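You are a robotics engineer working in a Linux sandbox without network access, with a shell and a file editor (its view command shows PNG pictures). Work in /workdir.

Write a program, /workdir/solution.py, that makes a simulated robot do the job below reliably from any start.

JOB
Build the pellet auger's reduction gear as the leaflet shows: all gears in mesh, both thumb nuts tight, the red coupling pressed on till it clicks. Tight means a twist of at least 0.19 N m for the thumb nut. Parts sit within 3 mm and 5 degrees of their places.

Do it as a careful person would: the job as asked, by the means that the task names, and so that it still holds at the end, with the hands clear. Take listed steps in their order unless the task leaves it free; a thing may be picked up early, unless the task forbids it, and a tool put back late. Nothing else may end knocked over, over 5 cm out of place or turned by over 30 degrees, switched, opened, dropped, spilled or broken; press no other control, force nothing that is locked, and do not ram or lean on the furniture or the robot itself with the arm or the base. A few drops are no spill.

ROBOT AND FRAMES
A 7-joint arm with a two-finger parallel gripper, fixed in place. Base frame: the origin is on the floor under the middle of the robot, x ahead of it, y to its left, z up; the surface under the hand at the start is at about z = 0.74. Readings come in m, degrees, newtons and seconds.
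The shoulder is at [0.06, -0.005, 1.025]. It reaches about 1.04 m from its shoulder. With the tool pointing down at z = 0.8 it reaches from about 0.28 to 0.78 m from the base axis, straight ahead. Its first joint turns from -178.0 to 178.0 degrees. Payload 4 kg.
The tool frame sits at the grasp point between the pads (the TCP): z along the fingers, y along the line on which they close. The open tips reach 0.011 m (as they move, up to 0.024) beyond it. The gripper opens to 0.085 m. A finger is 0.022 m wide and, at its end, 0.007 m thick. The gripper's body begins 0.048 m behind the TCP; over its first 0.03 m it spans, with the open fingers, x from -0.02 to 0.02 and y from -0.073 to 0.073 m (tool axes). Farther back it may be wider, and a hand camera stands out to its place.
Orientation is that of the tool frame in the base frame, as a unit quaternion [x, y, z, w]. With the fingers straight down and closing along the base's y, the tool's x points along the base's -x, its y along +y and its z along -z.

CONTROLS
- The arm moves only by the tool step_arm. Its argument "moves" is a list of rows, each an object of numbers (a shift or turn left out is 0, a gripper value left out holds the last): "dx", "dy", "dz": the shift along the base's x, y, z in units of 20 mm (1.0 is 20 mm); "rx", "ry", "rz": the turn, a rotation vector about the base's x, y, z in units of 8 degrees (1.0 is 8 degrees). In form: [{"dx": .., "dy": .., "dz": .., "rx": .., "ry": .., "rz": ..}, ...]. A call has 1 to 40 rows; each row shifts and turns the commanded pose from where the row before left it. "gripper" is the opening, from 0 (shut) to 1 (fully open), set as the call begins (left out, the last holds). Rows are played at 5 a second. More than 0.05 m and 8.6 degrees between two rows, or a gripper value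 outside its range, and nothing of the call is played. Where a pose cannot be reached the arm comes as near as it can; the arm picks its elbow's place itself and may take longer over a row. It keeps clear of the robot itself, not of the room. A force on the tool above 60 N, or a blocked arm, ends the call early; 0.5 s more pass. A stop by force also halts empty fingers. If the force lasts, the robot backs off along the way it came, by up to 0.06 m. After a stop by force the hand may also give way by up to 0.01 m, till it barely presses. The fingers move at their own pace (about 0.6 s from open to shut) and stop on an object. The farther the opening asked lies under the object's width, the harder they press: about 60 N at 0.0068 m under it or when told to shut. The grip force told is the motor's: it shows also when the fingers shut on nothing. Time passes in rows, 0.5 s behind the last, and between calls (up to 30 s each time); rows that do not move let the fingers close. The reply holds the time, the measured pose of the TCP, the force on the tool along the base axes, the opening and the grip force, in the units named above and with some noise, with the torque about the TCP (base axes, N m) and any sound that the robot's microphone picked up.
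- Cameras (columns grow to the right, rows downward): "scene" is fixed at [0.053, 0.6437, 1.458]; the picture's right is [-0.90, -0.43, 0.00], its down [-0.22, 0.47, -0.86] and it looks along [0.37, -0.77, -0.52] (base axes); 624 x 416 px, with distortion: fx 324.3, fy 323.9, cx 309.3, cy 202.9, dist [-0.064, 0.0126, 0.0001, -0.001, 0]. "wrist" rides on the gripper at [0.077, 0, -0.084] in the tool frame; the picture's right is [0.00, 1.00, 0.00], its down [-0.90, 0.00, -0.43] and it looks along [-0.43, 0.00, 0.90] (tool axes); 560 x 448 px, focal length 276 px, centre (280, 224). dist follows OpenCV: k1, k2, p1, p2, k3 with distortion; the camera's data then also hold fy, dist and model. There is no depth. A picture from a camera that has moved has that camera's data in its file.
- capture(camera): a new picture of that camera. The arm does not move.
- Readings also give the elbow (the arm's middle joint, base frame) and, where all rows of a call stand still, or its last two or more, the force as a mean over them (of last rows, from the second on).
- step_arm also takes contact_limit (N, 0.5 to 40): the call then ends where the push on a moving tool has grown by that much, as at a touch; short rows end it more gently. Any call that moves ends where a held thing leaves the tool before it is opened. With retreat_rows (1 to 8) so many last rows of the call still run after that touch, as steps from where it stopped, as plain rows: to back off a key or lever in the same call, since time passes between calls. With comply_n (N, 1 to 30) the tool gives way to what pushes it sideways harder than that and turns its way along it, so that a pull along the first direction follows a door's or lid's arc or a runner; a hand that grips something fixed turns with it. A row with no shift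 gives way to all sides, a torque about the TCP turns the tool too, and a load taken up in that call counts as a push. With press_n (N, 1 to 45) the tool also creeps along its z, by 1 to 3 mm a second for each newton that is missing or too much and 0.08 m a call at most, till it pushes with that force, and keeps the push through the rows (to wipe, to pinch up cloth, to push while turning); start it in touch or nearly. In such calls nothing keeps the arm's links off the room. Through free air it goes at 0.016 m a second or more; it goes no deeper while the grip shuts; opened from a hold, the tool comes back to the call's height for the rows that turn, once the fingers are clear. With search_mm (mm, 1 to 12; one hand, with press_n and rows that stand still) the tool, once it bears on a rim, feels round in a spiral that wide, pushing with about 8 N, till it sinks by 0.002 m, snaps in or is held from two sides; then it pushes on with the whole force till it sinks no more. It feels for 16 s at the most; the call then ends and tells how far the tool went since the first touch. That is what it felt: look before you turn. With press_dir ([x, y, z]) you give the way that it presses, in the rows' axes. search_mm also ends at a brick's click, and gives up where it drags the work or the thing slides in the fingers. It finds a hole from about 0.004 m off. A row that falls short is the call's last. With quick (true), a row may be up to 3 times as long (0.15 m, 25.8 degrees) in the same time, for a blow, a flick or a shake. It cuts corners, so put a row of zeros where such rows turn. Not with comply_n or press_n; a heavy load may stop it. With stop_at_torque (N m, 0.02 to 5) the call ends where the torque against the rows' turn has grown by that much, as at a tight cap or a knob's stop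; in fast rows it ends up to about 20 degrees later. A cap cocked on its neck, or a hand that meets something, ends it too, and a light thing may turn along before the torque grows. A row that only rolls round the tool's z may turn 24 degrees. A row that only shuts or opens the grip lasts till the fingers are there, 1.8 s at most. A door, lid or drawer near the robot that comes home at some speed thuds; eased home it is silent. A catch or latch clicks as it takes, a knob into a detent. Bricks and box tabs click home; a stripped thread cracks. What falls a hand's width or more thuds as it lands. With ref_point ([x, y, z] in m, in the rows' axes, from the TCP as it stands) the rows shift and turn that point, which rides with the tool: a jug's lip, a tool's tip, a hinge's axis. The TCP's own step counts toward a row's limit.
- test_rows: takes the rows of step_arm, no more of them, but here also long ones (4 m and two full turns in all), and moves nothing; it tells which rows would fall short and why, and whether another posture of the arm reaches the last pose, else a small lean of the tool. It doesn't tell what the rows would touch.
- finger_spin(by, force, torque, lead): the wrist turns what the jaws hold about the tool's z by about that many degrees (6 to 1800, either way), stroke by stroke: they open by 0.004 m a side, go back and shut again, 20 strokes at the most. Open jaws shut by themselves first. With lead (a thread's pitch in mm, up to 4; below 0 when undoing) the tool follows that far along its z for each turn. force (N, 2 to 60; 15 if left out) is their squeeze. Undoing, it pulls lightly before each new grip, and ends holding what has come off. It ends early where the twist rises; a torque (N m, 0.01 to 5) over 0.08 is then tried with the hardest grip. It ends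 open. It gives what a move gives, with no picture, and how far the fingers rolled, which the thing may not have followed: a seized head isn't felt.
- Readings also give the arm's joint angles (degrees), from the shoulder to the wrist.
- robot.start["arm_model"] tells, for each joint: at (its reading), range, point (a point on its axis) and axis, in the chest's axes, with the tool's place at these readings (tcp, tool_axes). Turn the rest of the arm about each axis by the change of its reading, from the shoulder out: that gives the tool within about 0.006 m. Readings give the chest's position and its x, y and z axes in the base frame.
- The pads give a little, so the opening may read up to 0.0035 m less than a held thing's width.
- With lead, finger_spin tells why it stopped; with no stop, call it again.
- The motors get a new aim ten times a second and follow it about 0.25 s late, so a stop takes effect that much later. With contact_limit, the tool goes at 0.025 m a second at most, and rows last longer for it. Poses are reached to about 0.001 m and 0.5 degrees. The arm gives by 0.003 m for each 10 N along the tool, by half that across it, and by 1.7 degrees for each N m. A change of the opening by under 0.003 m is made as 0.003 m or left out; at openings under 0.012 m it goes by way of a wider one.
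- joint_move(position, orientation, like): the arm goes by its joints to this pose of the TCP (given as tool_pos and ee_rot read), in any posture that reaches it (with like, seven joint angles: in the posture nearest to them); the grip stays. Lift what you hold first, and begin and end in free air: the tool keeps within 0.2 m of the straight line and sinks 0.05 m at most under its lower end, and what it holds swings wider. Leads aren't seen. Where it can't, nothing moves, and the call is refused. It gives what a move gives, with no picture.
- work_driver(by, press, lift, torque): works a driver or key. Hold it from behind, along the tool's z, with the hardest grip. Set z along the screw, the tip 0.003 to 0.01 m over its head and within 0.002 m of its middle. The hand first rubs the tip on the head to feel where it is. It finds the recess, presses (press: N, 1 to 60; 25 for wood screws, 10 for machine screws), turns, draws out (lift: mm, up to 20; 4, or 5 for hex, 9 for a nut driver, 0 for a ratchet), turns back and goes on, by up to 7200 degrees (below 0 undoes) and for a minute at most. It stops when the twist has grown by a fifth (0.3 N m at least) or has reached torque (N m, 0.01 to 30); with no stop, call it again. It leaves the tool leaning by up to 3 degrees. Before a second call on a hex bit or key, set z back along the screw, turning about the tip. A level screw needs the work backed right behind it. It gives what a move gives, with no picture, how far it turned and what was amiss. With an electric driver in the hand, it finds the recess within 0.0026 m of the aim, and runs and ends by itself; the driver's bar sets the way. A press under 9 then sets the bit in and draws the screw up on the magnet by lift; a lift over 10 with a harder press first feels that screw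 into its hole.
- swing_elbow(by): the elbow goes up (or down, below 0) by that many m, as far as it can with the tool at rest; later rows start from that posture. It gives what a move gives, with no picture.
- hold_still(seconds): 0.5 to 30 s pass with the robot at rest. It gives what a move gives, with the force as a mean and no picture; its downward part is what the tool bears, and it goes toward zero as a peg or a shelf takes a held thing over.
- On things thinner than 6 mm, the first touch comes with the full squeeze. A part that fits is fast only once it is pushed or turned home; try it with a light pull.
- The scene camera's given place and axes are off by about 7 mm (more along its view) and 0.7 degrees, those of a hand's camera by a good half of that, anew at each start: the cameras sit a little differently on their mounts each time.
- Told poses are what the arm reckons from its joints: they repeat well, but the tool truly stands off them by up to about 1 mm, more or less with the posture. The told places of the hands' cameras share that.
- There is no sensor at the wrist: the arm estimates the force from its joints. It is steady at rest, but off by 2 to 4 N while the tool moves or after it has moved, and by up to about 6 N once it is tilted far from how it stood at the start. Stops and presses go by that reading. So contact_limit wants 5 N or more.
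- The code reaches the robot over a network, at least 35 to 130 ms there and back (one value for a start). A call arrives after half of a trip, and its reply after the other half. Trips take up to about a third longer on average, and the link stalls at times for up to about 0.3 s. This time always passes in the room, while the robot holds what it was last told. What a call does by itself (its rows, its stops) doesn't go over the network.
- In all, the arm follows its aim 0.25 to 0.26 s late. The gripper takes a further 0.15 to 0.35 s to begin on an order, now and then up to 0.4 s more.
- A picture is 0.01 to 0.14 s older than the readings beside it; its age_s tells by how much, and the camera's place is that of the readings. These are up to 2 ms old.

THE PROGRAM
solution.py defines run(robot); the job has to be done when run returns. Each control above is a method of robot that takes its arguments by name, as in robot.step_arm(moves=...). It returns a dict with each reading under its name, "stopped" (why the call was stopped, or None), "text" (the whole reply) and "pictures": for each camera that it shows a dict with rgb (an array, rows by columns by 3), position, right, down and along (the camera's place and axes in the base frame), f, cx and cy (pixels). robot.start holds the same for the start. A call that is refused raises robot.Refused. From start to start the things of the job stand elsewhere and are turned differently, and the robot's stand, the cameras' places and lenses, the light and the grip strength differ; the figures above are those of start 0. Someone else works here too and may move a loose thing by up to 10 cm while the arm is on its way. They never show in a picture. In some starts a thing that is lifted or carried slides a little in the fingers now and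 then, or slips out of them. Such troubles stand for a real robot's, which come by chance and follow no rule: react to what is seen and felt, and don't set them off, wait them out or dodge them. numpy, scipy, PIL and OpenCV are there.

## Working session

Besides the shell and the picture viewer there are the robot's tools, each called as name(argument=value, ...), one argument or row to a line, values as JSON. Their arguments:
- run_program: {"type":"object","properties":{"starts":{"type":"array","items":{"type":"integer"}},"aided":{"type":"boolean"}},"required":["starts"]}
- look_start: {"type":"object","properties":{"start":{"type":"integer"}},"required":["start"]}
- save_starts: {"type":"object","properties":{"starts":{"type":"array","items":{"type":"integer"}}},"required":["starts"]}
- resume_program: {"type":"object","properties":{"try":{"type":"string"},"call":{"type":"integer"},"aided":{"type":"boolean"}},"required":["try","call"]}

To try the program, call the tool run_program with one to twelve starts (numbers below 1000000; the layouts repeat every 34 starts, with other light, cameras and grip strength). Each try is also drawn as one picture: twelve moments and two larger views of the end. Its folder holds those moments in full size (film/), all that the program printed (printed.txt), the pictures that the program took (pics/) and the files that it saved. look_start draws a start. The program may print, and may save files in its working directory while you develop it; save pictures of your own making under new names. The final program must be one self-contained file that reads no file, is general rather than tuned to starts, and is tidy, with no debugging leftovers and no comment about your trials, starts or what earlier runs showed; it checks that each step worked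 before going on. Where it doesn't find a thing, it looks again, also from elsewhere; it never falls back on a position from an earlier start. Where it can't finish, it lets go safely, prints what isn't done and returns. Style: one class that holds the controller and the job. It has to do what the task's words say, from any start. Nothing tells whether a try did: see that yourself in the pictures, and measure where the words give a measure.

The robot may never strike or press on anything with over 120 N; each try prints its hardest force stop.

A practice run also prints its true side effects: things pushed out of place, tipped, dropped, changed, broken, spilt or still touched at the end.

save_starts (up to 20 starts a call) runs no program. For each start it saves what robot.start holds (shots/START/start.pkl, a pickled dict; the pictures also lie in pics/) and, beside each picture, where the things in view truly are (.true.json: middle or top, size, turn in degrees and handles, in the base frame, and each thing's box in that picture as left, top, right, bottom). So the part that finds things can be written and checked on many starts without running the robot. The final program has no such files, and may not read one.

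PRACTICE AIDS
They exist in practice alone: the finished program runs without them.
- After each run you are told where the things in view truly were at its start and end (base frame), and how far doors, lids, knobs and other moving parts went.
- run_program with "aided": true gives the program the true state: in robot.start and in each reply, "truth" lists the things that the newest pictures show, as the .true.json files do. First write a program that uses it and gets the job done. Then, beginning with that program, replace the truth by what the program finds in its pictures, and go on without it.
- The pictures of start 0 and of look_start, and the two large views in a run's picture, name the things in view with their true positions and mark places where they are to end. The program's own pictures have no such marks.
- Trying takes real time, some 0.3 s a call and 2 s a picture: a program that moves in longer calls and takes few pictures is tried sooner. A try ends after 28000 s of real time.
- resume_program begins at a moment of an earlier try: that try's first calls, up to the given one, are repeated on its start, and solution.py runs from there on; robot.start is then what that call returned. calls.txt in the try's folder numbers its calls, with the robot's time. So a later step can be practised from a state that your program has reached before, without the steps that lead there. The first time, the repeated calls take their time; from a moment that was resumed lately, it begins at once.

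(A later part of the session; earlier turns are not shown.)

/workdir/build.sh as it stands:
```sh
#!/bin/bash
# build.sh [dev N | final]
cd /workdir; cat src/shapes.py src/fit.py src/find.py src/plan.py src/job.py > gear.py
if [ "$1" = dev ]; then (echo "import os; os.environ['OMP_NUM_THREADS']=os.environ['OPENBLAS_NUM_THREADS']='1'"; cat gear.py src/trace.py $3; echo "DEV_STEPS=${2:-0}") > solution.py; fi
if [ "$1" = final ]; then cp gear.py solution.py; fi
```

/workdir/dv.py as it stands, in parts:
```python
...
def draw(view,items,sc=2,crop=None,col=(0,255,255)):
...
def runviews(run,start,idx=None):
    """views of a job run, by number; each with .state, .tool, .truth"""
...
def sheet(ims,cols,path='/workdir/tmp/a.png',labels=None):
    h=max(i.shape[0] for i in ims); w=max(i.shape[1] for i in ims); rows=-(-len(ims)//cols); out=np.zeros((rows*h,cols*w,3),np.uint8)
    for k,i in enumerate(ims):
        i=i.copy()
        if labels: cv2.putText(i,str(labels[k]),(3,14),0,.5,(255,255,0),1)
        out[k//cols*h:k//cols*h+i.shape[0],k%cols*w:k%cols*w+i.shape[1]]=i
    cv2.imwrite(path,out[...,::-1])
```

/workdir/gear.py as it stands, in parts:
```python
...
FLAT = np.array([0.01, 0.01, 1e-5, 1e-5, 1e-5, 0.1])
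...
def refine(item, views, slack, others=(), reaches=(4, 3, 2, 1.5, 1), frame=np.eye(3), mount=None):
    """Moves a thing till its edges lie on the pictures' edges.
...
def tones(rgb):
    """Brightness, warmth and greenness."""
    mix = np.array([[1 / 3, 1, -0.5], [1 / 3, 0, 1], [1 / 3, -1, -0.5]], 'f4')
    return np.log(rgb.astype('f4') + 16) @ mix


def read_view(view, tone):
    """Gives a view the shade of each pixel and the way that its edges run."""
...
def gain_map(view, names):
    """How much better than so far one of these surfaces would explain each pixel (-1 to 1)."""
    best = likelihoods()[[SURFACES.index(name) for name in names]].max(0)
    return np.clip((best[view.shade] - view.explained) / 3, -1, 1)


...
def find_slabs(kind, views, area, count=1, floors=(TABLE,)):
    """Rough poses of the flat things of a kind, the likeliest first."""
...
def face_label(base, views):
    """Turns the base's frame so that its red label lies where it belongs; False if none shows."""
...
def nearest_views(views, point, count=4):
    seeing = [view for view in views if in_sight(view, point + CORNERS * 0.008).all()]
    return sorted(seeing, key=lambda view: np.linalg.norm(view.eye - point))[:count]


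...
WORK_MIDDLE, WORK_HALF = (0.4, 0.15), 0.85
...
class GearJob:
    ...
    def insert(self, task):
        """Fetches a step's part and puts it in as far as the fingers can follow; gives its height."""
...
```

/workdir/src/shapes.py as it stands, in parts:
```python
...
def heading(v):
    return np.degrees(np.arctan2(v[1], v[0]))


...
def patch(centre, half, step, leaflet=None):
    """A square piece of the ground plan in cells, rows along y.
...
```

run_program(
  starts=[38,40,1020,35,37,39,42,44,45,48,49,51],
  aided=true,
)

```text
start 38: the program ran to its end; ended at 551 s after 264 calls; force stops 0; side effects: none; picture: runs/025_start38/film.png
truly, at the start (base frame, m): gear base middle [0.486, 0.341, 0.779], turned -45.0 degrees; sealed bearing middle [0.573, 0.375, 0.744], turned 148.0 degrees; sealed bearing middle [0.243, 0.304, 0.744], turned -165.0 degrees; axle pin middle [0.341, 0.465, 0.78], turned -45.0 degrees; double gear middle [0.202, 0.429, 0.765], turned 129.0 degrees; short spacer middle [0.332, 0.436, 0.758], turned 140.0 degrees; long spacer middle [0.508, 0.51, 0.76], turned -68.0 degrees; sealed bearing middle [0.834, 0.146, 0.756], turned -134.0 degrees; sealed bearing middle [0.85, 0.204, 0.756], turned 117.0 degrees; axle pin middle [0.643, 0.193, 0.78], turned -39.0 degrees; double gear middle [0.56, 0.048, 0.753], turned 73.0 degrees; short spacer middle [0.705, -0.011, 0.758], turned 162.0 degrees; long spacer middle [0.75, -0.037, 0.76], turned 36.0 degrees; brass gear wheel middle [0.382, 0.237, 0.788], turned 172.0 degrees; motor pinion middle [0.479, 0.165, 0.775], turned 77.0 degrees; bearing plate middle [0.403, 0.227, 0.745], turned 163.0 degrees
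truly, at the end (base frame, m): gear base middle [0.486, 0.341, 0.779], turned -45.0 degrees; sealed bearing middle [0.573, 0.375, 0.744], turned 148.0 degrees; sealed bearing middle [0.243, 0.304, 0.744], turned -165.0 degrees; axle pin middle [0.341, 0.465, 0.78], turned -45.0 degrees; double gear middle [0.202, 0.429, 0.765], turned 129.0 degrees; short spacer middle [0.332, 0.436, 0.758], turned 140.0 degrees; sealed bearing middle [0.834, 0.146, 0.756], turned -134.0 degrees; sealed bearing middle [0.85, 0.204, 0.756], turned 117.0 degrees; short spacer middle [0.705, -0.011, 0.758], turned 162.0 degrees; brass gear wheel middle [0.364, 0.324, 0.778], turned 174.0 degrees; motor pinion middle [0.479, 0.165, 0.775], turned 77.0 degrees; bearing plate middle [0.486, 0.341, 0.802], turned 135.0 degrees; thumb nut middle [0.408, 0.419, 0.815], turned 136.0 degrees; drive coupling middle [0.138, 0.582, 0.752], turned 136.0 degrees; parts board middle [0.286, 0.52, 0.754], turned -45.0 degrees; leaflet middle [0.668, 0.61, 0.873], turned -40.0 degrees
the nut is no longer where it was
-115.2:0.33 -117.3:0.29 -119.2:0.51 -121.1:0.75 -123.1:0.61 -125.5:0.66 -127.2:0.43 -129.4:0.52 -131.5:0.47 -133.3:0.06 -135.6:0.26 -137.5:-0.01 -139.8:0.17 -141.7:0.05 -143.9:0.19 -145.7:0.31 -147.5:0.20 -149.3:0.30 -151.3:0.64 -152.8:0.62 -155.0:0.45 -157.2:0.68 -159.3:0.33 -161.5:0.39 -163.4:0.13 -167.7:0.16 -171.6:0.28 -174.2:0.04 -174.7:0.11 -174.8:0.13 -175.0:-0.05 -175.0:-0.05 -175.0:-0.10 -175.0:0.14 -175.0:0.15 -175.0:-0.15 -175.0:-0.14 -175.0:-0.01 -175.0:0.04 -175.0:0.06 -175.0:0.07 -175.0:0.14 -175.0:-0.04 -175.0:0.17 -175.0:0.06
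sim 551 real 929 cpu 24 MB 433

start 40: the program ran to its end; ended at 522 s after 224 calls; force stops 0; side effects: none; picture: runs/025_start40/film.png
truly, at the start (base frame, m): gear base middle [0.406, 0.463, 0.779], turned -39.0 degrees; sealed bearing middle [0.258, 0.245, 0.744], turned -84.0 degrees; sealed bearing middle [0.393, 0.353, 0.744], turned 152.0 degrees; double gear middle [0.184, 0.836, 0.753], turned -88.0 degrees; long spacer middle [0.107, 0.731, 0.76], turned 13.0 degrees; sealed bearing middle [0.763, 0.142, 0.744], turned 107.0 degrees; sealed bearing middle [0.444, 0.278, 0.744], turned 178.0 degrees; axle pin middle [0.542, 0.264, 0.78], turned -45.0 degrees; double gear middle [0.6, 0.028, 0.753], turned -79.0 degrees; short spacer middle [0.328, 0.38, 0.746], turned -44.0 degrees; long spacer middle [0.658, 0.224, 0.772], turned 119.0 degrees; brass gear wheel middle [0.469, 0.555, 0.778], turned -123.0 degrees; motor pinion middle [0.658, 0.161, 0.787], turned -162.0 degrees; bearing plate middle [0.289, 0.338, 0.745], turned -47.0 degrees; thumb nut middle [0.188, 0.542, 0.76], turned 87.0 degrees; thumb nut middle [0.59, 0.287, 0.76], turned -90.0 degrees
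truly, at the end (base frame, m): gear base middle [0.406, 0.463, 0.779], turned -39.0 degrees; sealed bearing middle [0.258, 0.245, 0.744], turned -84.0 degrees; sealed bearing middle [0.393, 0.353, 0.744], turned 152.0 degrees; axle pin middle [0.248, 0.577, 0.78], turned -45.0 degrees; double gear middle [0.184, 0.836, 0.753], turned -88.0 degrees; long spacer middle [0.492, 0.394, 0.776], turned -21.0 degrees; sealed bearing middle [0.763, 0.142, 0.744], turned 107.0 degrees; sealed bearing middle [0.444, 0.278, 0.744], turned 178.0 degrees; axle pin middle [0.542, 0.264, 0.78], turned -45.0 degrees; double gear middle [0.6, 0.028, 0.753], turned -79.0 degrees; long spacer middle [0.32, 0.532, 0.776], turned 171.0 degrees; brass gear wheel middle [0.469, 0.555, 0.778], turned -123.0 degrees; motor pinion middle [0.658, 0.161, 0.787], turned -162.0 degrees; bearing plate middle [0.406, 0.463, 0.802], turned 141.0 degrees; thumb nut middle [0.32, 0.532, 0.815], turned 41.0 degrees; thumb nut middle [0.59, 0.287, 0.76], turned -90.0 degrees
39.6:0.27 37.6:0.26 35.6:0.45 33.6:0.44 31.6:0.55 29.7:0.52 27.8:0.42 25.5:0.73 23.7:0.51 21.4:0.50 19.9:0.57 17.9:0.63 15.4:0.37 13.7:0.25 11.3:0.16 9.4:0.53 7.2:0.23 5.2:0.34 3.3:0.43 1.4:0.21 -0.5:0.42 -2.4:0.41 -4.2:0.27 -6.4:0.37 -8.3:0.48 -12.6:0.37 -16.6:0.47 -20.9:0.14 -24.7:0.33 -28.8:0.09 -32.4:0.43 -36.4:0.44 -40.2:0.30 -44.3:0.45 -48.4:0.27 -52.7:0.26 -56.8:0.11 -60.8:0.25 -64.2:0.60 -68.4:0.57 -72.2:0.47 -76.4:0.37 -80.3:0.23 -84.7:0.36 -88.9:0.25
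sim 522 real 972 cpu 18 MB 433

start 1020: the program ran to its end; ended at 31 s after 16 calls; force stops 0; side effects: auger leaflet is still touched; picture: runs/025_start1020/film.png
truly, at the start (base frame, m): gear base middle [0.509, -0.116, 0.779], turned 64.0 degrees; sealed bearing middle [0.542, 0.076, 0.756], turned -140.0 degrees; sealed bearing middle [0.373, 0.229, 0.756], turned 58.0 degrees; axle pin middle [0.433, 0.091, 0.78], turned -89.0 degrees; double gear middle [0.251, 0.244, 0.753], turned -24.0 degrees; short spacer middle [0.473, 0.266, 0.758], turned 179.0 degrees; long spacer middle [0.665, 0.008, 0.76], turned 94.0 degrees; sealed bearing middle [0.357, -0.494, 0.752], turned 17.0 degrees; sealed bearing middle [0.56, -0.426, 0.756], turned -28.0 degrees; axle pin middle [0.526, -0.358, 0.78], turned -99.0 degrees; double gear middle [0.272, -0.192, 0.758], turned -140.0 degrees; long spacer middle [0.632, -0.265, 0.76], turned -116.0 degrees; brass gear wheel middle [0.349, -0.082, 0.788], turned -121.0 degrees; motor pinion middle [0.473, -0.404, 0.787], turned -100.0 degrees; bearing plate middle [0.337, -0.12, 0.745], turned -101.0 degrees; thumb nut middle [0.353, 0.018, 0.748], turned 56.0 degrees
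truly, at the end (base frame, m): gear base middle [0.509, -0.116, 0.779], turned 64.0 degrees; sealed bearing middle [0.542, 0.076, 0.756], turned -140.0 degrees; sealed bearing middle [0.373, 0.229, 0.756], turned 58.0 degrees; axle pin middle [0.433, 0.091, 0.78], turned -89.0 degrees; double gear middle [0.251, 0.244, 0.753], turned -24.0 degrees; short spacer middle [0.473, 0.266, 0.758], turned 179.0 degrees; long spacer middle [0.665, 0.008, 0.76], turned 94.0 degrees; double gear middle [0.272, -0.192, 0.758], turned -140.0 degrees; long spacer middle [0.632, -0.265, 0.76], turned -116.0 degrees; brass gear wheel middle [0.349, -0.082, 0.788], turned -121.0 degrees; bearing plate middle [0.337, -0.12, 0.745], turned -101.0 degrees; thumb nut middle [0.353, 0.018, 0.748], turned 56.0 degrees; drive coupling middle [0.506, 0.322, 0.752], turned 39.0 degrees; leaflet middle [0.87, -0.024, 0.878], turned -90.0 degrees; starter battery charger middle [1.12, -0.21, 0.954], turned 180.0 degrees; parts board middle [0.431, 0.169, 0.754], turned -89.0 degrees
0.68 0.9 [0.  0.1 0.4] 0.4 [ 1. 61.  5. 33. -4. 86.  2.] [33. -0. 86. -0.] [-0.28  0.44  1.14] 
0.7 0.9 [-0.1 -0.1 -0.4] 0.4 [ 0. 67.  6. 20. -5. 94.  2.] [20. -0. 93. -0.] [-0.32 -0.23  0.42] 
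0.715 0.85 [ 0.3 -0.4 -0.1] 0.2 [ 0. 72.  5. 16. -5. 91.  1.] [17. -0. 91. -0.] [-0.61  0.63  0.78] 
0.715 0.875 [-0.7  0.2  0.6] 0.2 [-0. 73.  5. 11. -5. 97.  1.] [10. -0. 97. -0.] [-0.58 -0.84 -0.97] 
0.715 0.885 [-0.3  0.1 -0.2] 0.3 [ -0.  76.   6.   2.  -7. 102.   0.] [  3.  -0. 101.  -0.] [-0.81  0.4   0.52] 
0.725 0.85 [-1.3 -0.1 -0.7] 0.3 [ -0.  78.  10.   2. -10.  99.   1.] [  0.  -0. 101.  -0.] [-0.71 -0.06  2.13] 
0.73 0.83 [7.8 0.3 9.9] 2.6 [ -0.  79.  13.   2. -13.  96.   1.] [ 0. -0. 99. -0.] [-4.8 -0.5 10.5] 
sim 30 real 26 cpu 0 MB 88

start 35: the program ran to its end; ended at 131 s after 67 calls; force stops 0; side effects: none; picture: runs/025_start35/film.png
truly, at the start (base frame, m): gear base middle [0.489, 0.482, 0.779], turned -23.0 degrees; sealed bearing middle [0.343, 0.238, 0.751], turned -59.0 degrees; sealed bearing middle [0.108, 0.778, 0.744], turned 103.0 degrees; axle pin middle [0.266, 0.555, 0.78], turned -48.0 degrees; double gear middle [0.41, 0.313, 0.753], turned -36.0 degrees; short spacer middle [0.289, 0.413, 0.746], turned 57.0 degrees; long spacer middle [0.322, 0.48, 0.76], turned -159.0 degrees; sealed bearing middle [0.306, 0.188, 0.744], turned -116.0 degrees; sealed bearing middle [0.49, 0.276, 0.744], turned -148.0 degrees; axle pin middle [0.64, 0.221, 0.78], turned -56.0 degrees; double gear middle [0.764, 0.093, 0.765], turned 169.0 degrees; short spacer middle [0.582, 0.106, 0.758], turned -125.0 degrees; long spacer middle [0.468, 0.077, 0.76], turned 47.0 degrees; brass gear wheel middle [0.053, 0.498, 0.778], turned -136.0 degrees; motor pinion middle [0.632, -0.009, 0.787], turned -122.0 degrees; bearing plate middle [0.342, 0.279, 0.745], turned -45.0 degrees
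truly, at the end (base frame, m): gear base middle [0.489, 0.482, 0.779], turned -23.0 degrees; sealed bearing middle [0.343, 0.238, 0.751], turned -59.0 degrees; sealed bearing middle [0.108, 0.778, 0.744], turned 103.0 degrees; axle pin middle [0.266, 0.555, 0.78], turned -48.0 degrees; double gear middle [0.41, 0.313, 0.753], turned -36.0 degrees; short spacer middle [0.289, 0.413, 0.746], turned 57.0 degrees; long spacer middle [0.322, 0.48, 0.76], turned -159.0 degrees; sealed bearing middle [0.306, 0.188, 0.744], turned -116.0 degrees; sealed bearing middle [0.49, 0.276, 0.744], turned -148.0 degrees; long spacer middle [0.468, 0.077, 0.76], turned 47.0 degrees; brass gear wheel middle [0.053, 0.498, 0.778], turned -136.0 degrees; bearing plate middle [0.342, 0.279, 0.745], turned -45.0 degrees; thumb nut middle [0.261, 0.278, 0.748], turned -67.0 degrees; drive coupling middle [0.122, 0.422, 0.752], turned -64.0 degrees; leaflet middle [0.731, 0.537, 0.873], turned -47.0 degrees; parts board middle [0.214, 0.614, 0.754], turned -48.0 degrees
sim 114 real 242 cpu 19 MB 442

start 37: the program ran to its end; ended at 132 s after 67 calls; force stops 0; side effects: none; picture: runs/025_start37/film.png
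truly, at the start (base frame, m): gear base middle [0.436, 0.412, 0.779], turned 126.0 degrees; sealed bearing middle [0.345, 0.15, 0.744], turned 66.0 degrees; sealed bearing middle [0.149, 0.695, 0.752], turned 1.0 degrees; axle pin middle [0.235, 0.5, 0.78], turned -45.0 degrees; double gear middle [0.262, 0.741, 0.753], turned -167.0 degrees; short spacer middle [0.026, 0.654, 0.746], turned -149.0 degrees; long spacer middle [0.161, 0.763, 0.76], turned 76.0 degrees; sealed bearing middle [0.335, 0.344, 0.744], turned 82.0 degrees; sealed bearing middle [0.232, 0.248, 0.744], turned 114.0 degrees; axle pin middle [0.528, 0.121, 0.78], turned -36.0 degrees; double gear middle [0.67, -0.035, 0.753], turned -174.0 degrees; short spacer middle [0.577, 0.261, 0.747], turned 42.0 degrees; long spacer middle [0.593, 0.048, 0.772], turned -68.0 degrees; brass gear wheel middle [0.0, 0.594, 0.778], turned -143.0 degrees; motor pinion middle [0.508, 0.473, 0.775], turned 63.0 degrees; bearing plate middle [0.336, 0.245, 0.745], turned -44.0 degrees
truly, at the end (base frame, m): gear base middle [0.436, 0.412, 0.779], turned 126.0 degrees; sealed bearing middle [0.345, 0.15, 0.744], turned 66.0 degrees; sealed bearing middle [0.149, 0.695, 0.752], turned 1.0 degrees; axle pin middle [0.235, 0.5, 0.78], turned -45.0 degrees; double gear middle [0.262, 0.741, 0.753], turned -167.0 degrees; short spacer middle [0.026, 0.654, 0.746], turned -149.0 degrees; long spacer middle [0.161, 0.763, 0.76], turned 76.0 degrees; sealed bearing middle [0.335, 0.344, 0.744], turned 82.0 degrees; sealed bearing middle [0.232, 0.248, 0.744], turned 114.0 degrees; double gear middle [0.67, -0.035, 0.753], turned -174.0 degrees; short spacer middle [0.577, 0.261, 0.747], turned 42.0 degrees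; long spacer middle [0.593, 0.048, 0.772], turned -68.0 degrees; brass gear wheel middle [0.0, 0.594, 0.778], turned -143.0 degrees; motor pinion middle [0.508, 0.473, 0.775], turned 63.0 degrees; bearing plate middle [0.336, 0.245, 0.745], turned -44.0 degrees; thumb nut middle [0.116, 0.569, 0.76], turned 55.0 degrees
sim 113 real 237 cpu 21 MB 442

start 39: the program ran to its end; ended at 142 s after 67 calls; force stops 0; side effects: none; picture: runs/025_start39/film.png
truly, at the start (base frame, m): gear base middle [0.407, 0.478, 0.779], turned 111.0 degrees; sealed bearing middle [0.018, 0.72, 0.744], turned 129.0 degrees; sealed bearing middle [0.225, 0.468, 0.751], turned 93.0 degrees; axle pin middle [0.235, 0.571, 0.78], turned -45.0 degrees; double gear middle [0.259, 0.343, 0.764], turned 84.0 degrees; short spacer middle [0.293, 0.431, 0.746], turned 44.0 degrees; long spacer middle [0.233, 0.793, 0.76], turned 130.0 degrees; sealed bearing middle [0.28, 0.239, 0.752], turned 116.0 degrees; sealed bearing middle [0.459, 0.283, 0.744], turned 127.0 degrees; axle pin middle [0.533, 0.236, 0.78], turned -38.0 degrees; double gear middle [0.326, 0.318, 0.753], turned -139.0 degrees; short spacer middle [0.653, 0.085, 0.758], turned -12.0 degrees; long spacer middle [0.493, 0.335, 0.76], turned -138.0 degrees; brass gear wheel middle [0.156, 0.644, 0.789], turned 85.0 degrees; motor pinion middle [0.736, 0.306, 0.775], turned -121.0 degrees; bearing plate middle [0.266, 0.345, 0.745], turned -68.0 degrees
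truly, at the end (base frame, m): gear base middle [0.407, 0.478, 0.779], turned 111.0 degrees; sealed bearing middle [0.018, 0.72, 0.744], turned 129.0 degrees; sealed bearing middle [0.225, 0.468, 0.751], turned 93.0 degrees; axle pin middle [0.235, 0.571, 0.78], turned -45.0 degrees; double gear middle [0.259, 0.343, 0.764], turned 84.0 degrees; short spacer middle [0.293, 0.431, 0.746], turned 44.0 degrees; long spacer middle [0.233, 0.793, 0.76], turned 130.0 degrees; sealed bearing middle [0.28, 0.239, 0.752], turned 116.0 degrees; double gear middle [0.326, 0.318, 0.753], turned -139.0 degrees; brass gear wheel middle [0.156, 0.644, 0.789], turned 85.0 degrees; motor pinion middle [0.736, 0.306, 0.775], turned -121.0 degrees; bearing plate middle [0.266, 0.345, 0.745], turned -68.0 degrees; thumb nut middle [0.058, 0.563, 0.76], turned 122.0 degrees; drive coupling middle [0.21, 0.692, 0.764], turned -130.0 degrees; parts board middle [0.18, 0.626, 0.754], turned -45.0 degrees; leaflet middle [0.661, 0.584, 0.873], turned -48.0 degrees
sim 118 real 158 cpu 26 MB 441

start 42: the program ran to its end; ended at 137 s after 68 calls; force stops 0; side effects: none; picture: runs/025_start42/film.png
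truly, at the start (base frame, m): gear base middle [0.682, 0.059, 0.779], turned -90.0 degrees; sealed bearing middle [0.644, 0.422, 0.756], turned -131.0 degrees; sealed bearing middle [0.461, 0.069, 0.744], turned -142.0 degrees; axle pin middle [0.581, 0.333, 0.78], turned -90.0 degrees; double gear middle [0.495, 0.544, 0.753], turned -91.0 degrees; short spacer middle [0.763, 0.134, 0.746], turned -82.0 degrees; long spacer middle [0.573, 0.066, 0.76], turned -55.0 degrees; sealed bearing middle [0.702, -0.31, 0.756], turned -98.0 degrees; sealed bearing middle [0.434, -0.311, 0.754], turned -180.0 degrees; axle pin middle [0.658, -0.139, 0.78], turned -91.0 degrees; double gear middle [0.784, -0.302, 0.765], turned -85.0 degrees; short spacer middle [0.596, -0.266, 0.758], turned -168.0 degrees; long spacer middle [0.724, -0.239, 0.772], turned 157.0 degrees; brass gear wheel middle [0.757, 0.438, 0.777], turned -68.0 degrees; motor pinion middle [0.574, -0.377, 0.775], turned -12.0 degrees; bearing plate middle [0.442, -0.214, 0.745], turned 85.0 degrees
truly, at the end (base frame, m): gear base middle [0.682, 0.059, 0.779], turned -90.0 degrees; sealed bearing middle [0.644, 0.422, 0.756], turned -131.0 degrees; sealed bearing middle [0.461, 0.069, 0.744], turned -142.0 degrees; axle pin middle [0.581, 0.333, 0.78], turned -90.0 degrees; double gear middle [0.495, 0.544, 0.753], turned -91.0 degrees; short spacer middle [0.763, 0.134, 0.746], turned -82.0 degrees; long spacer middle [0.573, 0.066, 0.76], turned -55.0 degrees; sealed bearing middle [0.702, -0.31, 0.756], turned -98.0 degrees; sealed bearing middle [0.434, -0.311, 0.754], turned -180.0 degrees; axle pin middle [0.658, -0.139, 0.78], turned -91.0 degrees; double gear middle [0.784, -0.302, 0.765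], turned -85.0 degrees; short spacer middle [0.596, -0.266, 0.758], turned -168.0 degrees; long spacer middle [0.724, -0.239, 0.772], turned 157.0 degrees; brass gear wheel middle [0.757, 0.438, 0.777], turned -68.0 degrees; motor pinion middle [0.574, -0.377, 0.775], turned -12.0 degrees; bearing plate middle [0.442, -0.214, 0.745], turned 85.0 degrees
sim 120 real 338 cpu 24 MB 441

start 44: the program ran to its end; ended at 20 s after 8 calls; force stops 0; side effects: none; picture: runs/025_start44/film.png
truly, at the start (base frame, m): gear base middle [0.521, 0.314, 0.779], turned 136.0 degrees; sealed bearing middle [0.394, 0.165, 0.744], turned 53.0 degrees; sealed bearing middle [0.582, 0.374, 0.744], turned -121.0 degrees; axle pin middle [0.354, 0.498, 0.78], turned -42.0 degrees; double gear middle [0.4, 0.669, 0.753], turned 75.0 degrees; short spacer middle [0.248, 0.505, 0.758], turned 123.0 degrees; long spacer middle [0.178, 0.392, 0.76], turned -4.0 degrees; sealed bearing middle [0.718, 0.329, 0.744], turned 175.0 degrees; sealed bearing middle [0.705, -0.067, 0.756], turned -16.0 degrees; axle pin middle [0.648, 0.142, 0.78], turned -46.0 degrees; double gear middle [0.6, -0.063, 0.753], turned -71.0 degrees; short spacer middle [0.56, 0.1, 0.758], turned 173.0 degrees; long spacer middle [0.853, 0.077, 0.772], turned -56.0 degrees; brass gear wheel middle [0.269, 0.35, 0.778], turned -145.0 degrees; motor pinion middle [0.62, 0.407, 0.775], turned 129.0 degrees; bearing plate middle [0.423, 0.243, 0.745], turned -41.0 degrees
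truly, at the end (base frame, m): gear base middle [0.521, 0.314, 0.779], turned 136.0 degrees; sealed bearing middle [0.394, 0.165, 0.744], turned 53.0 degrees; sealed bearing middle [0.582, 0.374, 0.744], turned -121.0 degrees; axle pin middle [0.354, 0.498, 0.78], turned -42.0 degrees; double gear middle [0.4, 0.669, 0.753], turned 75.0 degrees; short spacer middle [0.248, 0.505, 0.758], turned 123.0 degrees; long spacer middle [0.178, 0.392, 0.76], turned -4.0 degrees; sealed bearing middle [0.718, 0.329, 0.744], turned 175.0 degrees; sealed bearing middle [0.705, -0.067, 0.756], turned -16.0 degrees; double gear middle [0.6, -0.063, 0.753], turned -71.0 degrees; short spacer middle [0.56, 0.1, 0.758], turned 173.0 degrees; long spacer middle [0.853, 0.077, 0.772], turned -56.0 degrees; brass gear wheel middle [0.269, 0.35, 0.778], turned -145.0 degrees; motor pinion middle [0.62, 0.407, 0.775], turned 129.0 degrees; bearing plate middle [0.423, 0.243, 0.745], turned -41.0 degrees; thumb nut middle [0.13, 0.488, 0.751], turned 28.0 degrees
 < 0: j.unwind(0); j.survey(); j.look()
                                     ~~~~~~~~^^
  File "solution.py", line 1983, in g
    try: return f(*a, **k)
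                ~^^^^^^^^^
  File "solution.py", line 1935, in g
    try: r = f(*a, **k)
             ~^^^^^^^^^
  File "solution.py", line 1501, in survey
    raise Setback('the base is not in sight')
<run_path>.Setback: the base is not in sight

sim 20 real 213 cpu 1 MB 167

start 45: the program ran to its end; ended at 137 s after 67 calls; force stops 0; side effects: none; picture: runs/025_start45/film.png
truly, at the start (base frame, m): gear base middle [0.408, 0.316, 0.779], turned -46.0 degrees; sealed bearing middle [0.228, 0.223, 0.744], turned -84.0 degrees; sealed bearing middle [0.378, 0.218, 0.752], turned 5.0 degrees; axle pin middle [0.297, 0.485, 0.78], turned -49.0 degrees; double gear middle [0.061, 0.399, 0.753], turned 122.0 degrees; short spacer middle [0.322, 0.304, 0.746], turned -5.0 degrees; long spacer middle [0.436, 0.432, 0.76], turned 72.0 degrees; sealed bearing middle [0.612, -0.129, 0.744], turned 173.0 degrees; sealed bearing middle [0.824, 0.052, 0.744], turned -113.0 degrees; axle pin middle [0.549, 0.169, 0.78], turned -44.0 degrees; double gear middle [0.607, 0.148, 0.765], turned -120.0 degrees; short spacer middle [0.812, 0.283, 0.746], turned -79.0 degrees; long spacer middle [0.59, 0.352, 0.76], turned 61.0 degrees; brass gear wheel middle [0.433, 0.517, 0.777], turned 129.0 degrees; motor pinion middle [0.709, 0.186, 0.787], turned -11.0 degrees; bearing plate middle [0.336, 0.223, 0.745], turned -45.0 degrees
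truly, at the end (base frame, m): gear base middle [0.408, 0.316, 0.779], turned -46.0 degrees; sealed bearing middle [0.228, 0.223, 0.744], turned -84.0 degrees; sealed bearing middle [0.378, 0.218, 0.752], turned 5.0 degrees; axle pin middle [0.297, 0.485, 0.78], turned -49.0 degrees; double gear middle [0.061, 0.399, 0.753], turned 122.0 degrees; short spacer middle [0.322, 0.304, 0.746], turned -5.0 degrees; long spacer middle [0.436, 0.432, 0.76], turned 72.0 degrees; sealed bearing middle [0.612, -0.129, 0.744], turned 173.0 degrees; sealed bearing middle [0.824, 0.052, 0.744], turned -113.0 degrees; axle pin middle [0.549, 0.169, 0.78], turned -44.0 degrees; double gear middle [0.607, 0.148, 0.765], turned -120.0 degrees; long spacer middle [0.59, 0.352, 0.76], turned 61.0 degrees; brass gear wheel middle [0.433, 0.517, 0.777], turned 129.0 degrees; motor pinion middle [0.709, 0.186, 0.787], turned -11.0 degrees; bearing plate middle [0.336, 0.223, 0.745], turned -45.0 degrees; thumb nut middle [0.199, 0.577, 0.76], turned 60.0 degrees
sim 116 real 143 cpu 23 MB 442

start 48: the program ran to its end; ended at 138 s after 67 calls; force stops 0; side effects: none; picture: runs/025_start48/film.png
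truly, at the start (base frame, m): gear base middle [0.476, 0.333, 0.779], turned 27.0 degrees; sealed bearing middle [0.479, 0.541, 0.744], turned 63.0 degrees; axle pin middle [0.271, 0.535, 0.78], turned -45.0 degrees; double gear middle [0.27, 0.46, 0.753], turned -143.0 degrees; short spacer middle [0.123, 0.422, 0.746], turned -53.0 degrees; long spacer middle [0.038, 0.655, 0.76], turned -86.0 degrees; sealed bearing middle [0.757, 0.133, 0.752], turned -120.0 degrees; sealed bearing middle [0.415, 0.148, 0.744], turned 19.0 degrees; axle pin middle [0.587, 0.239, 0.78], turned -40.0 degrees; double gear middle [0.67, 0.208, 0.765], turned -161.0 degrees; long spacer middle [0.586, -0.025, 0.76], turned -168.0 degrees; brass gear wheel middle [0.35, 0.718, 0.778], turned -128.0 degrees; motor pinion middle [0.707, 0.026, 0.775], turned -56.0 degrees; bearing plate middle [0.353, 0.461, 0.745], turned -124.0 degrees; thumb nut middle [0.01, 0.594, 0.748], turned 90.0 degrees; thumb nut middle [0.61, 0.26, 0.76], turned 57.0 degrees
truly, at the end (base frame, m): gear base middle [0.476, 0.333, 0.779], turned 27.0 degrees; sealed bearing middle [0.404, 0.781, 0.744], turned -24.0 degrees; axle pin middle [0.271, 0.535, 0.78], turned -45.0 degrees; double gear middle [0.27, 0.46, 0.753], turned -143.0 degrees; long spacer middle [0.038, 0.655, 0.76], turned -86.0 degrees; sealed bearing middle [0.757, 0.133, 0.752], turned -120.0 degrees; sealed bearing middle [0.415, 0.148, 0.744], turned 19.0 degrees; axle pin middle [0.587, 0.239, 0.78], turned -40.0 degrees; double gear middle [0.67, 0.208, 0.765], turned -161.0 degrees; long spacer middle [0.586, -0.025, 0.76], turned -168.0 degrees; brass gear wheel middle [0.35, 0.718, 0.778], turned -128.0 degrees; motor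 pinion middle [0.707, 0.026, 0.775], turned -56.0 degrees; bearing plate middle [0.353, 0.461, 0.745], turned -124.0 degrees; thumb nut middle [0.01, 0.594, 0.748], turned 90.0 degrees; thumb nut middle [0.61, 0.26, 0.76], turned 57.0 degrees; drive coupling middle [0.112, 0.602, 0.764], turned 79.0 degrees
sim 116 real 151 cpu 24 MB 442

start 49: the program ran to its end; ended at 136 s after 68 calls; force stops 0; side effects: none; picture: runs/025_start49/film.png
truly, at the start (base frame, m): gear base middle [0.49, -0.115, 0.779], turned -84.0 degrees; sealed bearing middle [0.377, 0.225, 0.756], turned 59.0 degrees; sealed bearing middle [0.623, -0.106, 0.744], turned 163.0 degrees; axle pin middle [0.47, 0.087, 0.78], turned -90.0 degrees; double gear middle [0.612, 0.005, 0.753], turned -91.0 degrees; short spacer middle [0.413, 0.177, 0.758], turned -169.0 degrees; long spacer middle [0.497, 0.3, 0.76], turned 179.0 degrees; sealed bearing middle [0.649, -0.16, 0.744], turned -34.0 degrees; sealed bearing middle [0.296, -0.136, 0.744], turned -109.0 degrees; axle pin middle [0.47, -0.347, 0.78], turned -90.0 degrees; double gear middle [0.633, -0.41, 0.753], turned -101.0 degrees; short spacer middle [0.285, -0.244, 0.746], turned 16.0 degrees; long spacer middle [0.531, -0.387, 0.772], turned -118.0 degrees; brass gear wheel middle [0.294, 0.238, 0.778], turned -168.0 degrees; motor pinion middle [0.504, -0.574, 0.775], turned -66.0 degrees; bearing plate middle [0.364, -0.118, 0.745], turned -88.0 degrees
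truly, at the end (base frame, m): gear base middle [0.49, -0.115, 0.779], turned -84.0 degrees; sealed bearing middle [0.377, 0.225, 0.756], turned 59.0 degrees; sealed bearing middle [0.623, -0.106, 0.744], turned 163.0 degrees; axle pin middle [0.47, 0.087, 0.78], turned -90.0 degrees; double gear middle [0.612, 0.005, 0.753], turned -91.0 degrees; short spacer middle [0.413, 0.177, 0.758], turned -169.0 degrees; long spacer middle [0.497, 0.3, 0.76], turned 179.0 degrees; sealed bearing middle [0.649, -0.16, 0.744], turned -34.0 degrees; sealed bearing middle [0.296, -0.136, 0.744], turned -109.0 degrees; double gear middle [0.633, -0.41, 0.753], turned -101.0 degrees; brass gear wheel middle [0.294, 0.238, 0.778], turned -168.0 degrees; bearing plate middle [0.364, -0.118, 0.745], turned -88.0 degrees; thumb nut middle [0.424, 0.321, 0.748], turned -128.0 degrees; thumb nut middle [0.302, -0.369, 0.748], turned -21.0 degrees; drive coupling middle [0.403, -0.038, 0.752], turned 149.0 degrees; parts board middle [0.47, 0.165, 0.754], turned -90.0 degrees
sim 124 real 137 cpu 14 MB 433

start 51: the program ran to its end; ended at 134 s after 67 calls; force stops 0; side effects: none; picture: runs/025_start51/film.png
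truly, at the start (base frame, m): gear base middle [0.502, 0.343, 0.779], turned -78.0 degrees; sealed bearing middle [0.139, 0.438, 0.751], turned 81.0 degrees; sealed bearing middle [0.25, 0.459, 0.756], turned 1.0 degrees; axle pin middle [0.301, 0.469, 0.78], turned -52.0 degrees; double gear middle [0.216, 0.694, 0.753], turned -154.0 degrees; short spacer middle [0.334, 0.277, 0.746], turned 163.0 degrees; long spacer middle [0.289, 0.22, 0.771], turned -52.0 degrees; sealed bearing middle [0.819, 0.145, 0.744], turned 179.0 degrees; sealed bearing middle [0.629, -0.093, 0.756], turned 150.0 degrees; axle pin middle [0.636, 0.092, 0.78], turned -47.0 degrees; double gear middle [0.718, 0.051, 0.765], turned -47.0 degrees; short spacer middle [0.592, 0.16, 0.746], turned -45.0 degrees; long spacer middle [0.668, 0.275, 0.76], turned -78.0 degrees; brass gear wheel middle [0.255, 0.567, 0.79], turned -64.0 degrees; motor pinion middle [0.776, -0.058, 0.775], turned -162.0 degrees; bearing plate middle [0.345, 0.155, 0.745], turned -52.0 degrees
truly, at the end (base frame, m): gear base middle [0.502, 0.343, 0.779], turned -78.0 degrees; sealed bearing middle [0.139, 0.438, 0.751], turned 81.0 degrees; sealed bearing middle [0.25, 0.459, 0.756], turned 1.0 degrees; axle pin middle [0.301, 0.469, 0.78], turned -52.0 degrees; double gear middle [0.216, 0.694, 0.753], turned -154.0 degrees; short spacer middle [0.334, 0.277, 0.746], turned 163.0 degrees; long spacer middle [0.289, 0.22, 0.771], turned -52.0 degrees; sealed bearing middle [0.819, 0.145, 0.744], turned 179.0 degrees; sealed bearing middle [0.629, -0.093, 0.756], turned 150.0 degrees; short spacer middle [0.592, 0.16, 0.746], turned -45.0 degrees; long spacer middle [0.668, 0.275, 0.76], turned -78.0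 degrees; brass gear wheel middle [0.255, 0.567, 0.79], turned -64.0 degrees; bearing plate middle [0.345, 0.155, 0.745], turned -52.0 degrees; thumb nut middle [0.325, 0.688, 0.748], turned -149.0 degrees; thumb nut middle [0.538, 0.029, 0.76], turned 38.0 degrees; drive coupling middle [0.154, 0.588, 0.764], turned -152.0 degrees
sim 116 real 141 cpu 20 MB 441
```

```bash
cd /workdir && grep -h "finge" runs/025_start38/trace.txt runs/025_start40/trace.txt | cut -c1-420; cat runs/025_start44/trace.txt | head -30 | cut -c1-250; cat dv.py; cat tf.sh; ls tmp | head -80
```

```text
 378.7    .207 finge by: 1800, force: 15, torque: 0.26, lead: 1.25 p[0.4089 0.419  0.8448] F[ 0.5 -0.1  0.8] w0.0384 q[  71   47   38   84  -32   60 -172] fingers rolled: 910.0 | strokes: 6
 452.0    .208 finge by: 1800, force: 15, torque: 0.26, lead: 1.25 p[0.4081 0.4184 0.8431] F[ 1.6 -0.4 -2. ] w0.0384 q[  72   47   39   83  -32   61 -171] fingers rolled: 900.0 | strokes: 6
 493.9    .209 finge by: 1800, force: 15, torque: 0.26, lead: 1.25 p[0.4081 0.4189 0.8419] F[ 1.4  0.  -0.7] w0.0381 q[  68   45   31   84  -26   58 -144] fingers rolled: 349.0 | strokes: 4 | stopped: the twist at the wrist rose to the torque asked for
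 333.9    .167 finge by: 1800, force: 15, torque: 0.26, lead: 1.25 p[0.3204 0.5325 0.8443] F[-1.4 -1.   0.6] w0.0387 q[  78   50   28   71  -24   64 -172] fingers rolled: 910.0 | strokes: 6
 407.7    .168 finge by: 1800, force: 15, torque: 0.26, lead: 1.25 p[0.3198 0.532  0.8416] F[-0.4  0.2  0.7] w0.0387 q[  79   51   31   71  -27   65 -171] fingers rolled: 900.0 | strokes: 6
 456.8    .169 finge by: 1800, force: 15, torque: 0.26, lead: 1.25 p[0.3205 0.5322 0.8416] F[-1.   0.4 -1. ] w0.0393 q[ 59  49  -9  70   7  61 -27] fingers rolled: 360.0 | strokes: 5 | stopped: the twist at the wrist rose to the torque asked for
   0.0 unwind 
   1.3  .1 step_ moves: 1 p[ 0.4742 -0.0639  1.041 ] e[-0.1 -0.2  0. ] 0.0 F[0. 0. 0.] w0.0851 q[  18   17   36   90  -10   76 -160] 
  10.2  .2 joint  p[ 0.5096 -0.0048  1.0247] F[-0.8 -0.5 -0.5] w0.0851 q[ 2 20  4 85 -2 74  2] 
  10.2 survey 
  12.4  .3 step_ moves: 8, gripper: 1 p[ 0.5506 -0.0917  0.9985] e[ 0.5 -0.3  0.5] 0.1 F[-1.8  1.8 -0.8] w0.0851 q[-5 18  8 96 -4 51  4] 
  12.4  look v0
  16.2  .5 step_ moves: 15, gripper: 1 p[0.5282 0.1651 0.9983] e[ 0.6 -0.1  0.3] 0.4 F[ 1.4 -0.6  0.5] w0.0851 q[16 18 -4 96  1 51 -1] 
  16.2  look v1
  19.9  .7 step_ moves: 15, gripper: 1 p[0.3799 0.3759 0.9979] e[ 0.  -0.3 -0.1] 0.6 F[0.1 0.6 1.1] w0.0851 q[ 38  18 -16  96   8  51  -6] 
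  19.9  look v2
  19.9  find_base  -> False None
  19.9  !! the base is not in sight
  19.9 Traceback (most recent call last):
  File "solution.py", line 1994, in run
    elif DEV_STEPS < 0: j.unwind(0); j.survey(); j.look()
                                     ~~~~~~~~^^
  File "solution.py", line 1983, in g
    try: return f(*a, **k)
                ~^^^^^^^^^
  File "solution.py", line 1935, in g
    try: r = f(*a, **k)
             ~^^^^^^^^^
  File "solution.py", line 1501, in survey
    raise Setback('the base is not in sight')
<run_path>.Setback: the base is not in sight

from gear import *
from mos import load,mosaic,rundir
import time,pickle
np.set_printoptions(precision=2,suppress=True,linewidth=170)
NAME={'gear base':'base','sealed bearing':'bearing','axle pin':'pin','double gear':'double gear','short spacer':'short spacer','long spacer':'long spacer','brass gear wheel':'wheel','motor pinion':'pinion','bearing plate':'plate','thumb nut':'nut','drive coupling':'coupling','parts board':'board'}
STARTS=(0,3,5,9,12,16,21,24,28,33)
def draw(view,items,sc=2,crop=None,col=(0,255,255)):
    im=cv2.resize(view.rgb,None,fx=sc,fy=sc,interpolation=cv2.INTER_CUBIC)
    for it in items:
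        for p in pieces_of(it):
            rows=outline(p.kind,(view.eye-p.p)@p.R,1.5); u,v,z=project(view,p.p+rows[:,:3]@p.R.T)
            for a,b in zip((u+.5)*sc-.5,(v+.5)*sc-.5):
                if 0<=a<im.shape[1]-1 and 0<=b<im.shape[0]-1: im[int(b):int(b)+2,int(a):int(a)+2]=col
    if crop is not None:
        P,h=crop; u,v,z=project(view,P); H=int(h*sc); im=cv2.copyMakeBorder(im,H,H,H,H,0); u=int(np.clip(u,0,559)*sc); v=int(np.clip(v,0,ROWS-1)*sc); im=im[v:v+2*H,u:u+2*H].copy()
    return im
def tool_of(r): return Record(p=np.array(r['tool_pos']),R=Rotation.from_quat(r['ee_rot']).as_matrix())
def mk(r,mount):
    v=make_view(r['pictures']['wrist'],tool_of(r),r['gripper_width'],mount); v.tool=tool_of(r); return v
def near_views(V,p,n=5): return sorted([v for v in V if in_sight(v,p)],key=lambda v:np.linalg.norm(v.eye-p))[:n]
def views(s,idx=None):
    L=load(f'9_{s}'); mount,b=pickle.load(open('/workdir/tmp/cal.pkl','rb'))[s]
    V=[]
    for i,r in enumerate(L):
        if i and (idx is None or i in idx):
            v=mk(r,mount); v.truth=r['truth']; v.tag=r['tag']; v.i=i; V.append(v)
    return V,b,L
def ortho(V,org,R,w,h,res,mode='best'):
    x,y=np.meshgrid(np.arange(-w/2,w/2,res),np.arange(h/2,-h/2,-res)); P=org+x[...,None]*R[:,0]+y[...,None]*R[:,1]
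    out=np.zeros(P.shape,np.uint8); best=np.full(x.shape,-1.)
    for v in V:
        u,w_,z=project(v,P); im=cv2.remap(v.rgb,u.astype('f4'),w_.astype('f4'),cv2.INTER_CUBIC)
        q=np.where(in_sight(v,P),unit(v.eye-P)[...,2],-1); m=q>best; out[m]=im[m]; best[m]=q[m]
    return out
def runviews(run,start,idx=None):
    """views of a job run, by number; each with .state, .tool, .truth"""
    f=open(f'/workdir/runs/{run:03d}_start{start}/views.pkl','rb'); V={}
    while True:
        try: d=pickle.load(f)
        except Exception: break
        if idx is None or d['n'] in idx:
            v=make_view(d['picture'],d['tool'],d['opening'],d['state']['mount']); v.__dict__.update(n=d['n'],t=d['t'],tool=d['tool'],opening=d['opening'],state=d['state'],truth=d['truth']); V[d['n']]=v
    return V
def sheet(ims,cols,path='/workdir/tmp/a.png',labels=None):
    h=max(i.shape[0] for i in ims); w=max(i.shape[1] for i in ims); rows=-(-len(ims)//cols); out=np.zeros((rows*h,cols*w,3),np.uint8)
    for k,i in enumerate(ims):
        i=i.copy()
        if labels: cv2.putText(i,str(labels[k]),(3,14),0,.5,(255,255,0),1)
        out[k//cols*h:k//cols*h+i.shape[0],k%cols*w:k%cols*w+i.shape[1]]=i
    cv2.imwrite(path,out[...,::-1])
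cd /workdir; ./build.sh; export OMP_NUM_THREADS=1 OPENBLAS_NUM_THREADS=1; rm -f tmp/a1.png tmp/a2.png
python3 t_find.py 0,3,5,9,12 tmp/a1.png > tmp/o1 & python3 t_find.py 16,21,24,28,33 tmp/a2.png > tmp/o2; wait; cat tmp/o1 tmp/o2
python3 -c "
import cv2,numpy as np
I=[i for i in (cv2.imread('tmp/a1.png'),cv2.imread('tmp/a2.png')) if i is not None]; cv2.imwrite('tmp/a.png',np.vstack(I))"
X.pkl
a.png
a2.png
boards.pkl
c1.py
cal.pkl
colours.txt
h2.py
h3.py
h4.py
held.pkl
held.py
hook1.py
items.pkl
l0.png
l1.png
l2.png
l3.png
l4.png
l5.png
l6.png
l7.png
l8.png
l9.png
m.py
o1
o2
p1.py
p2.py
pix.pkl
s1.py
s2.py
s3.py
scene_0.png
scene_12.png
scene_16.png
scene_4.png
scene_8.png
src_ctx4
wrist_0.png
wrist_12.png
wrist_16.png
wrist_4.png
wrist_8.png
x6.npy
```

```bash
cd /workdir && export OMP_NUM_THREADS=1 && cat > tmp/b44.py <<'E'
import sys; sys.path.insert(0,'/workdir')
from dv import *
V=list(runviews(25,44).values())
tone=np.median([np.median(tones(v.rgb[:250:4,::4]),(0,1)) for v in V],0); print(tone)
for v in V: read_view(v,tone)
whole=patch(WORK_MIDDLE,WORK_HALF,.005,None)
B=find_slabs('base',V,whole); print([(b.p,heading(b.R[:,0])) for b in B])
for b in B:
    near=nearest_views(V,b.p,8); print(len(near)); refine(b,near,FLAT,reaches=(12,8,6,4,3,2,1.5,1)); print(b.p,heading(b.R[:,0]),b.match, face_label(b,near))
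sheet([draw(v,B,1) for v in V]+[cv2.cvtColor(((gain_map(v,['green'])+1)*127).astype('u1'),cv2.COLOR_GRAY2RGB) for v in V],3)
E
python3 tmp/b44.py
```

```text
[5.16 0.23 0.  ]
[]
```

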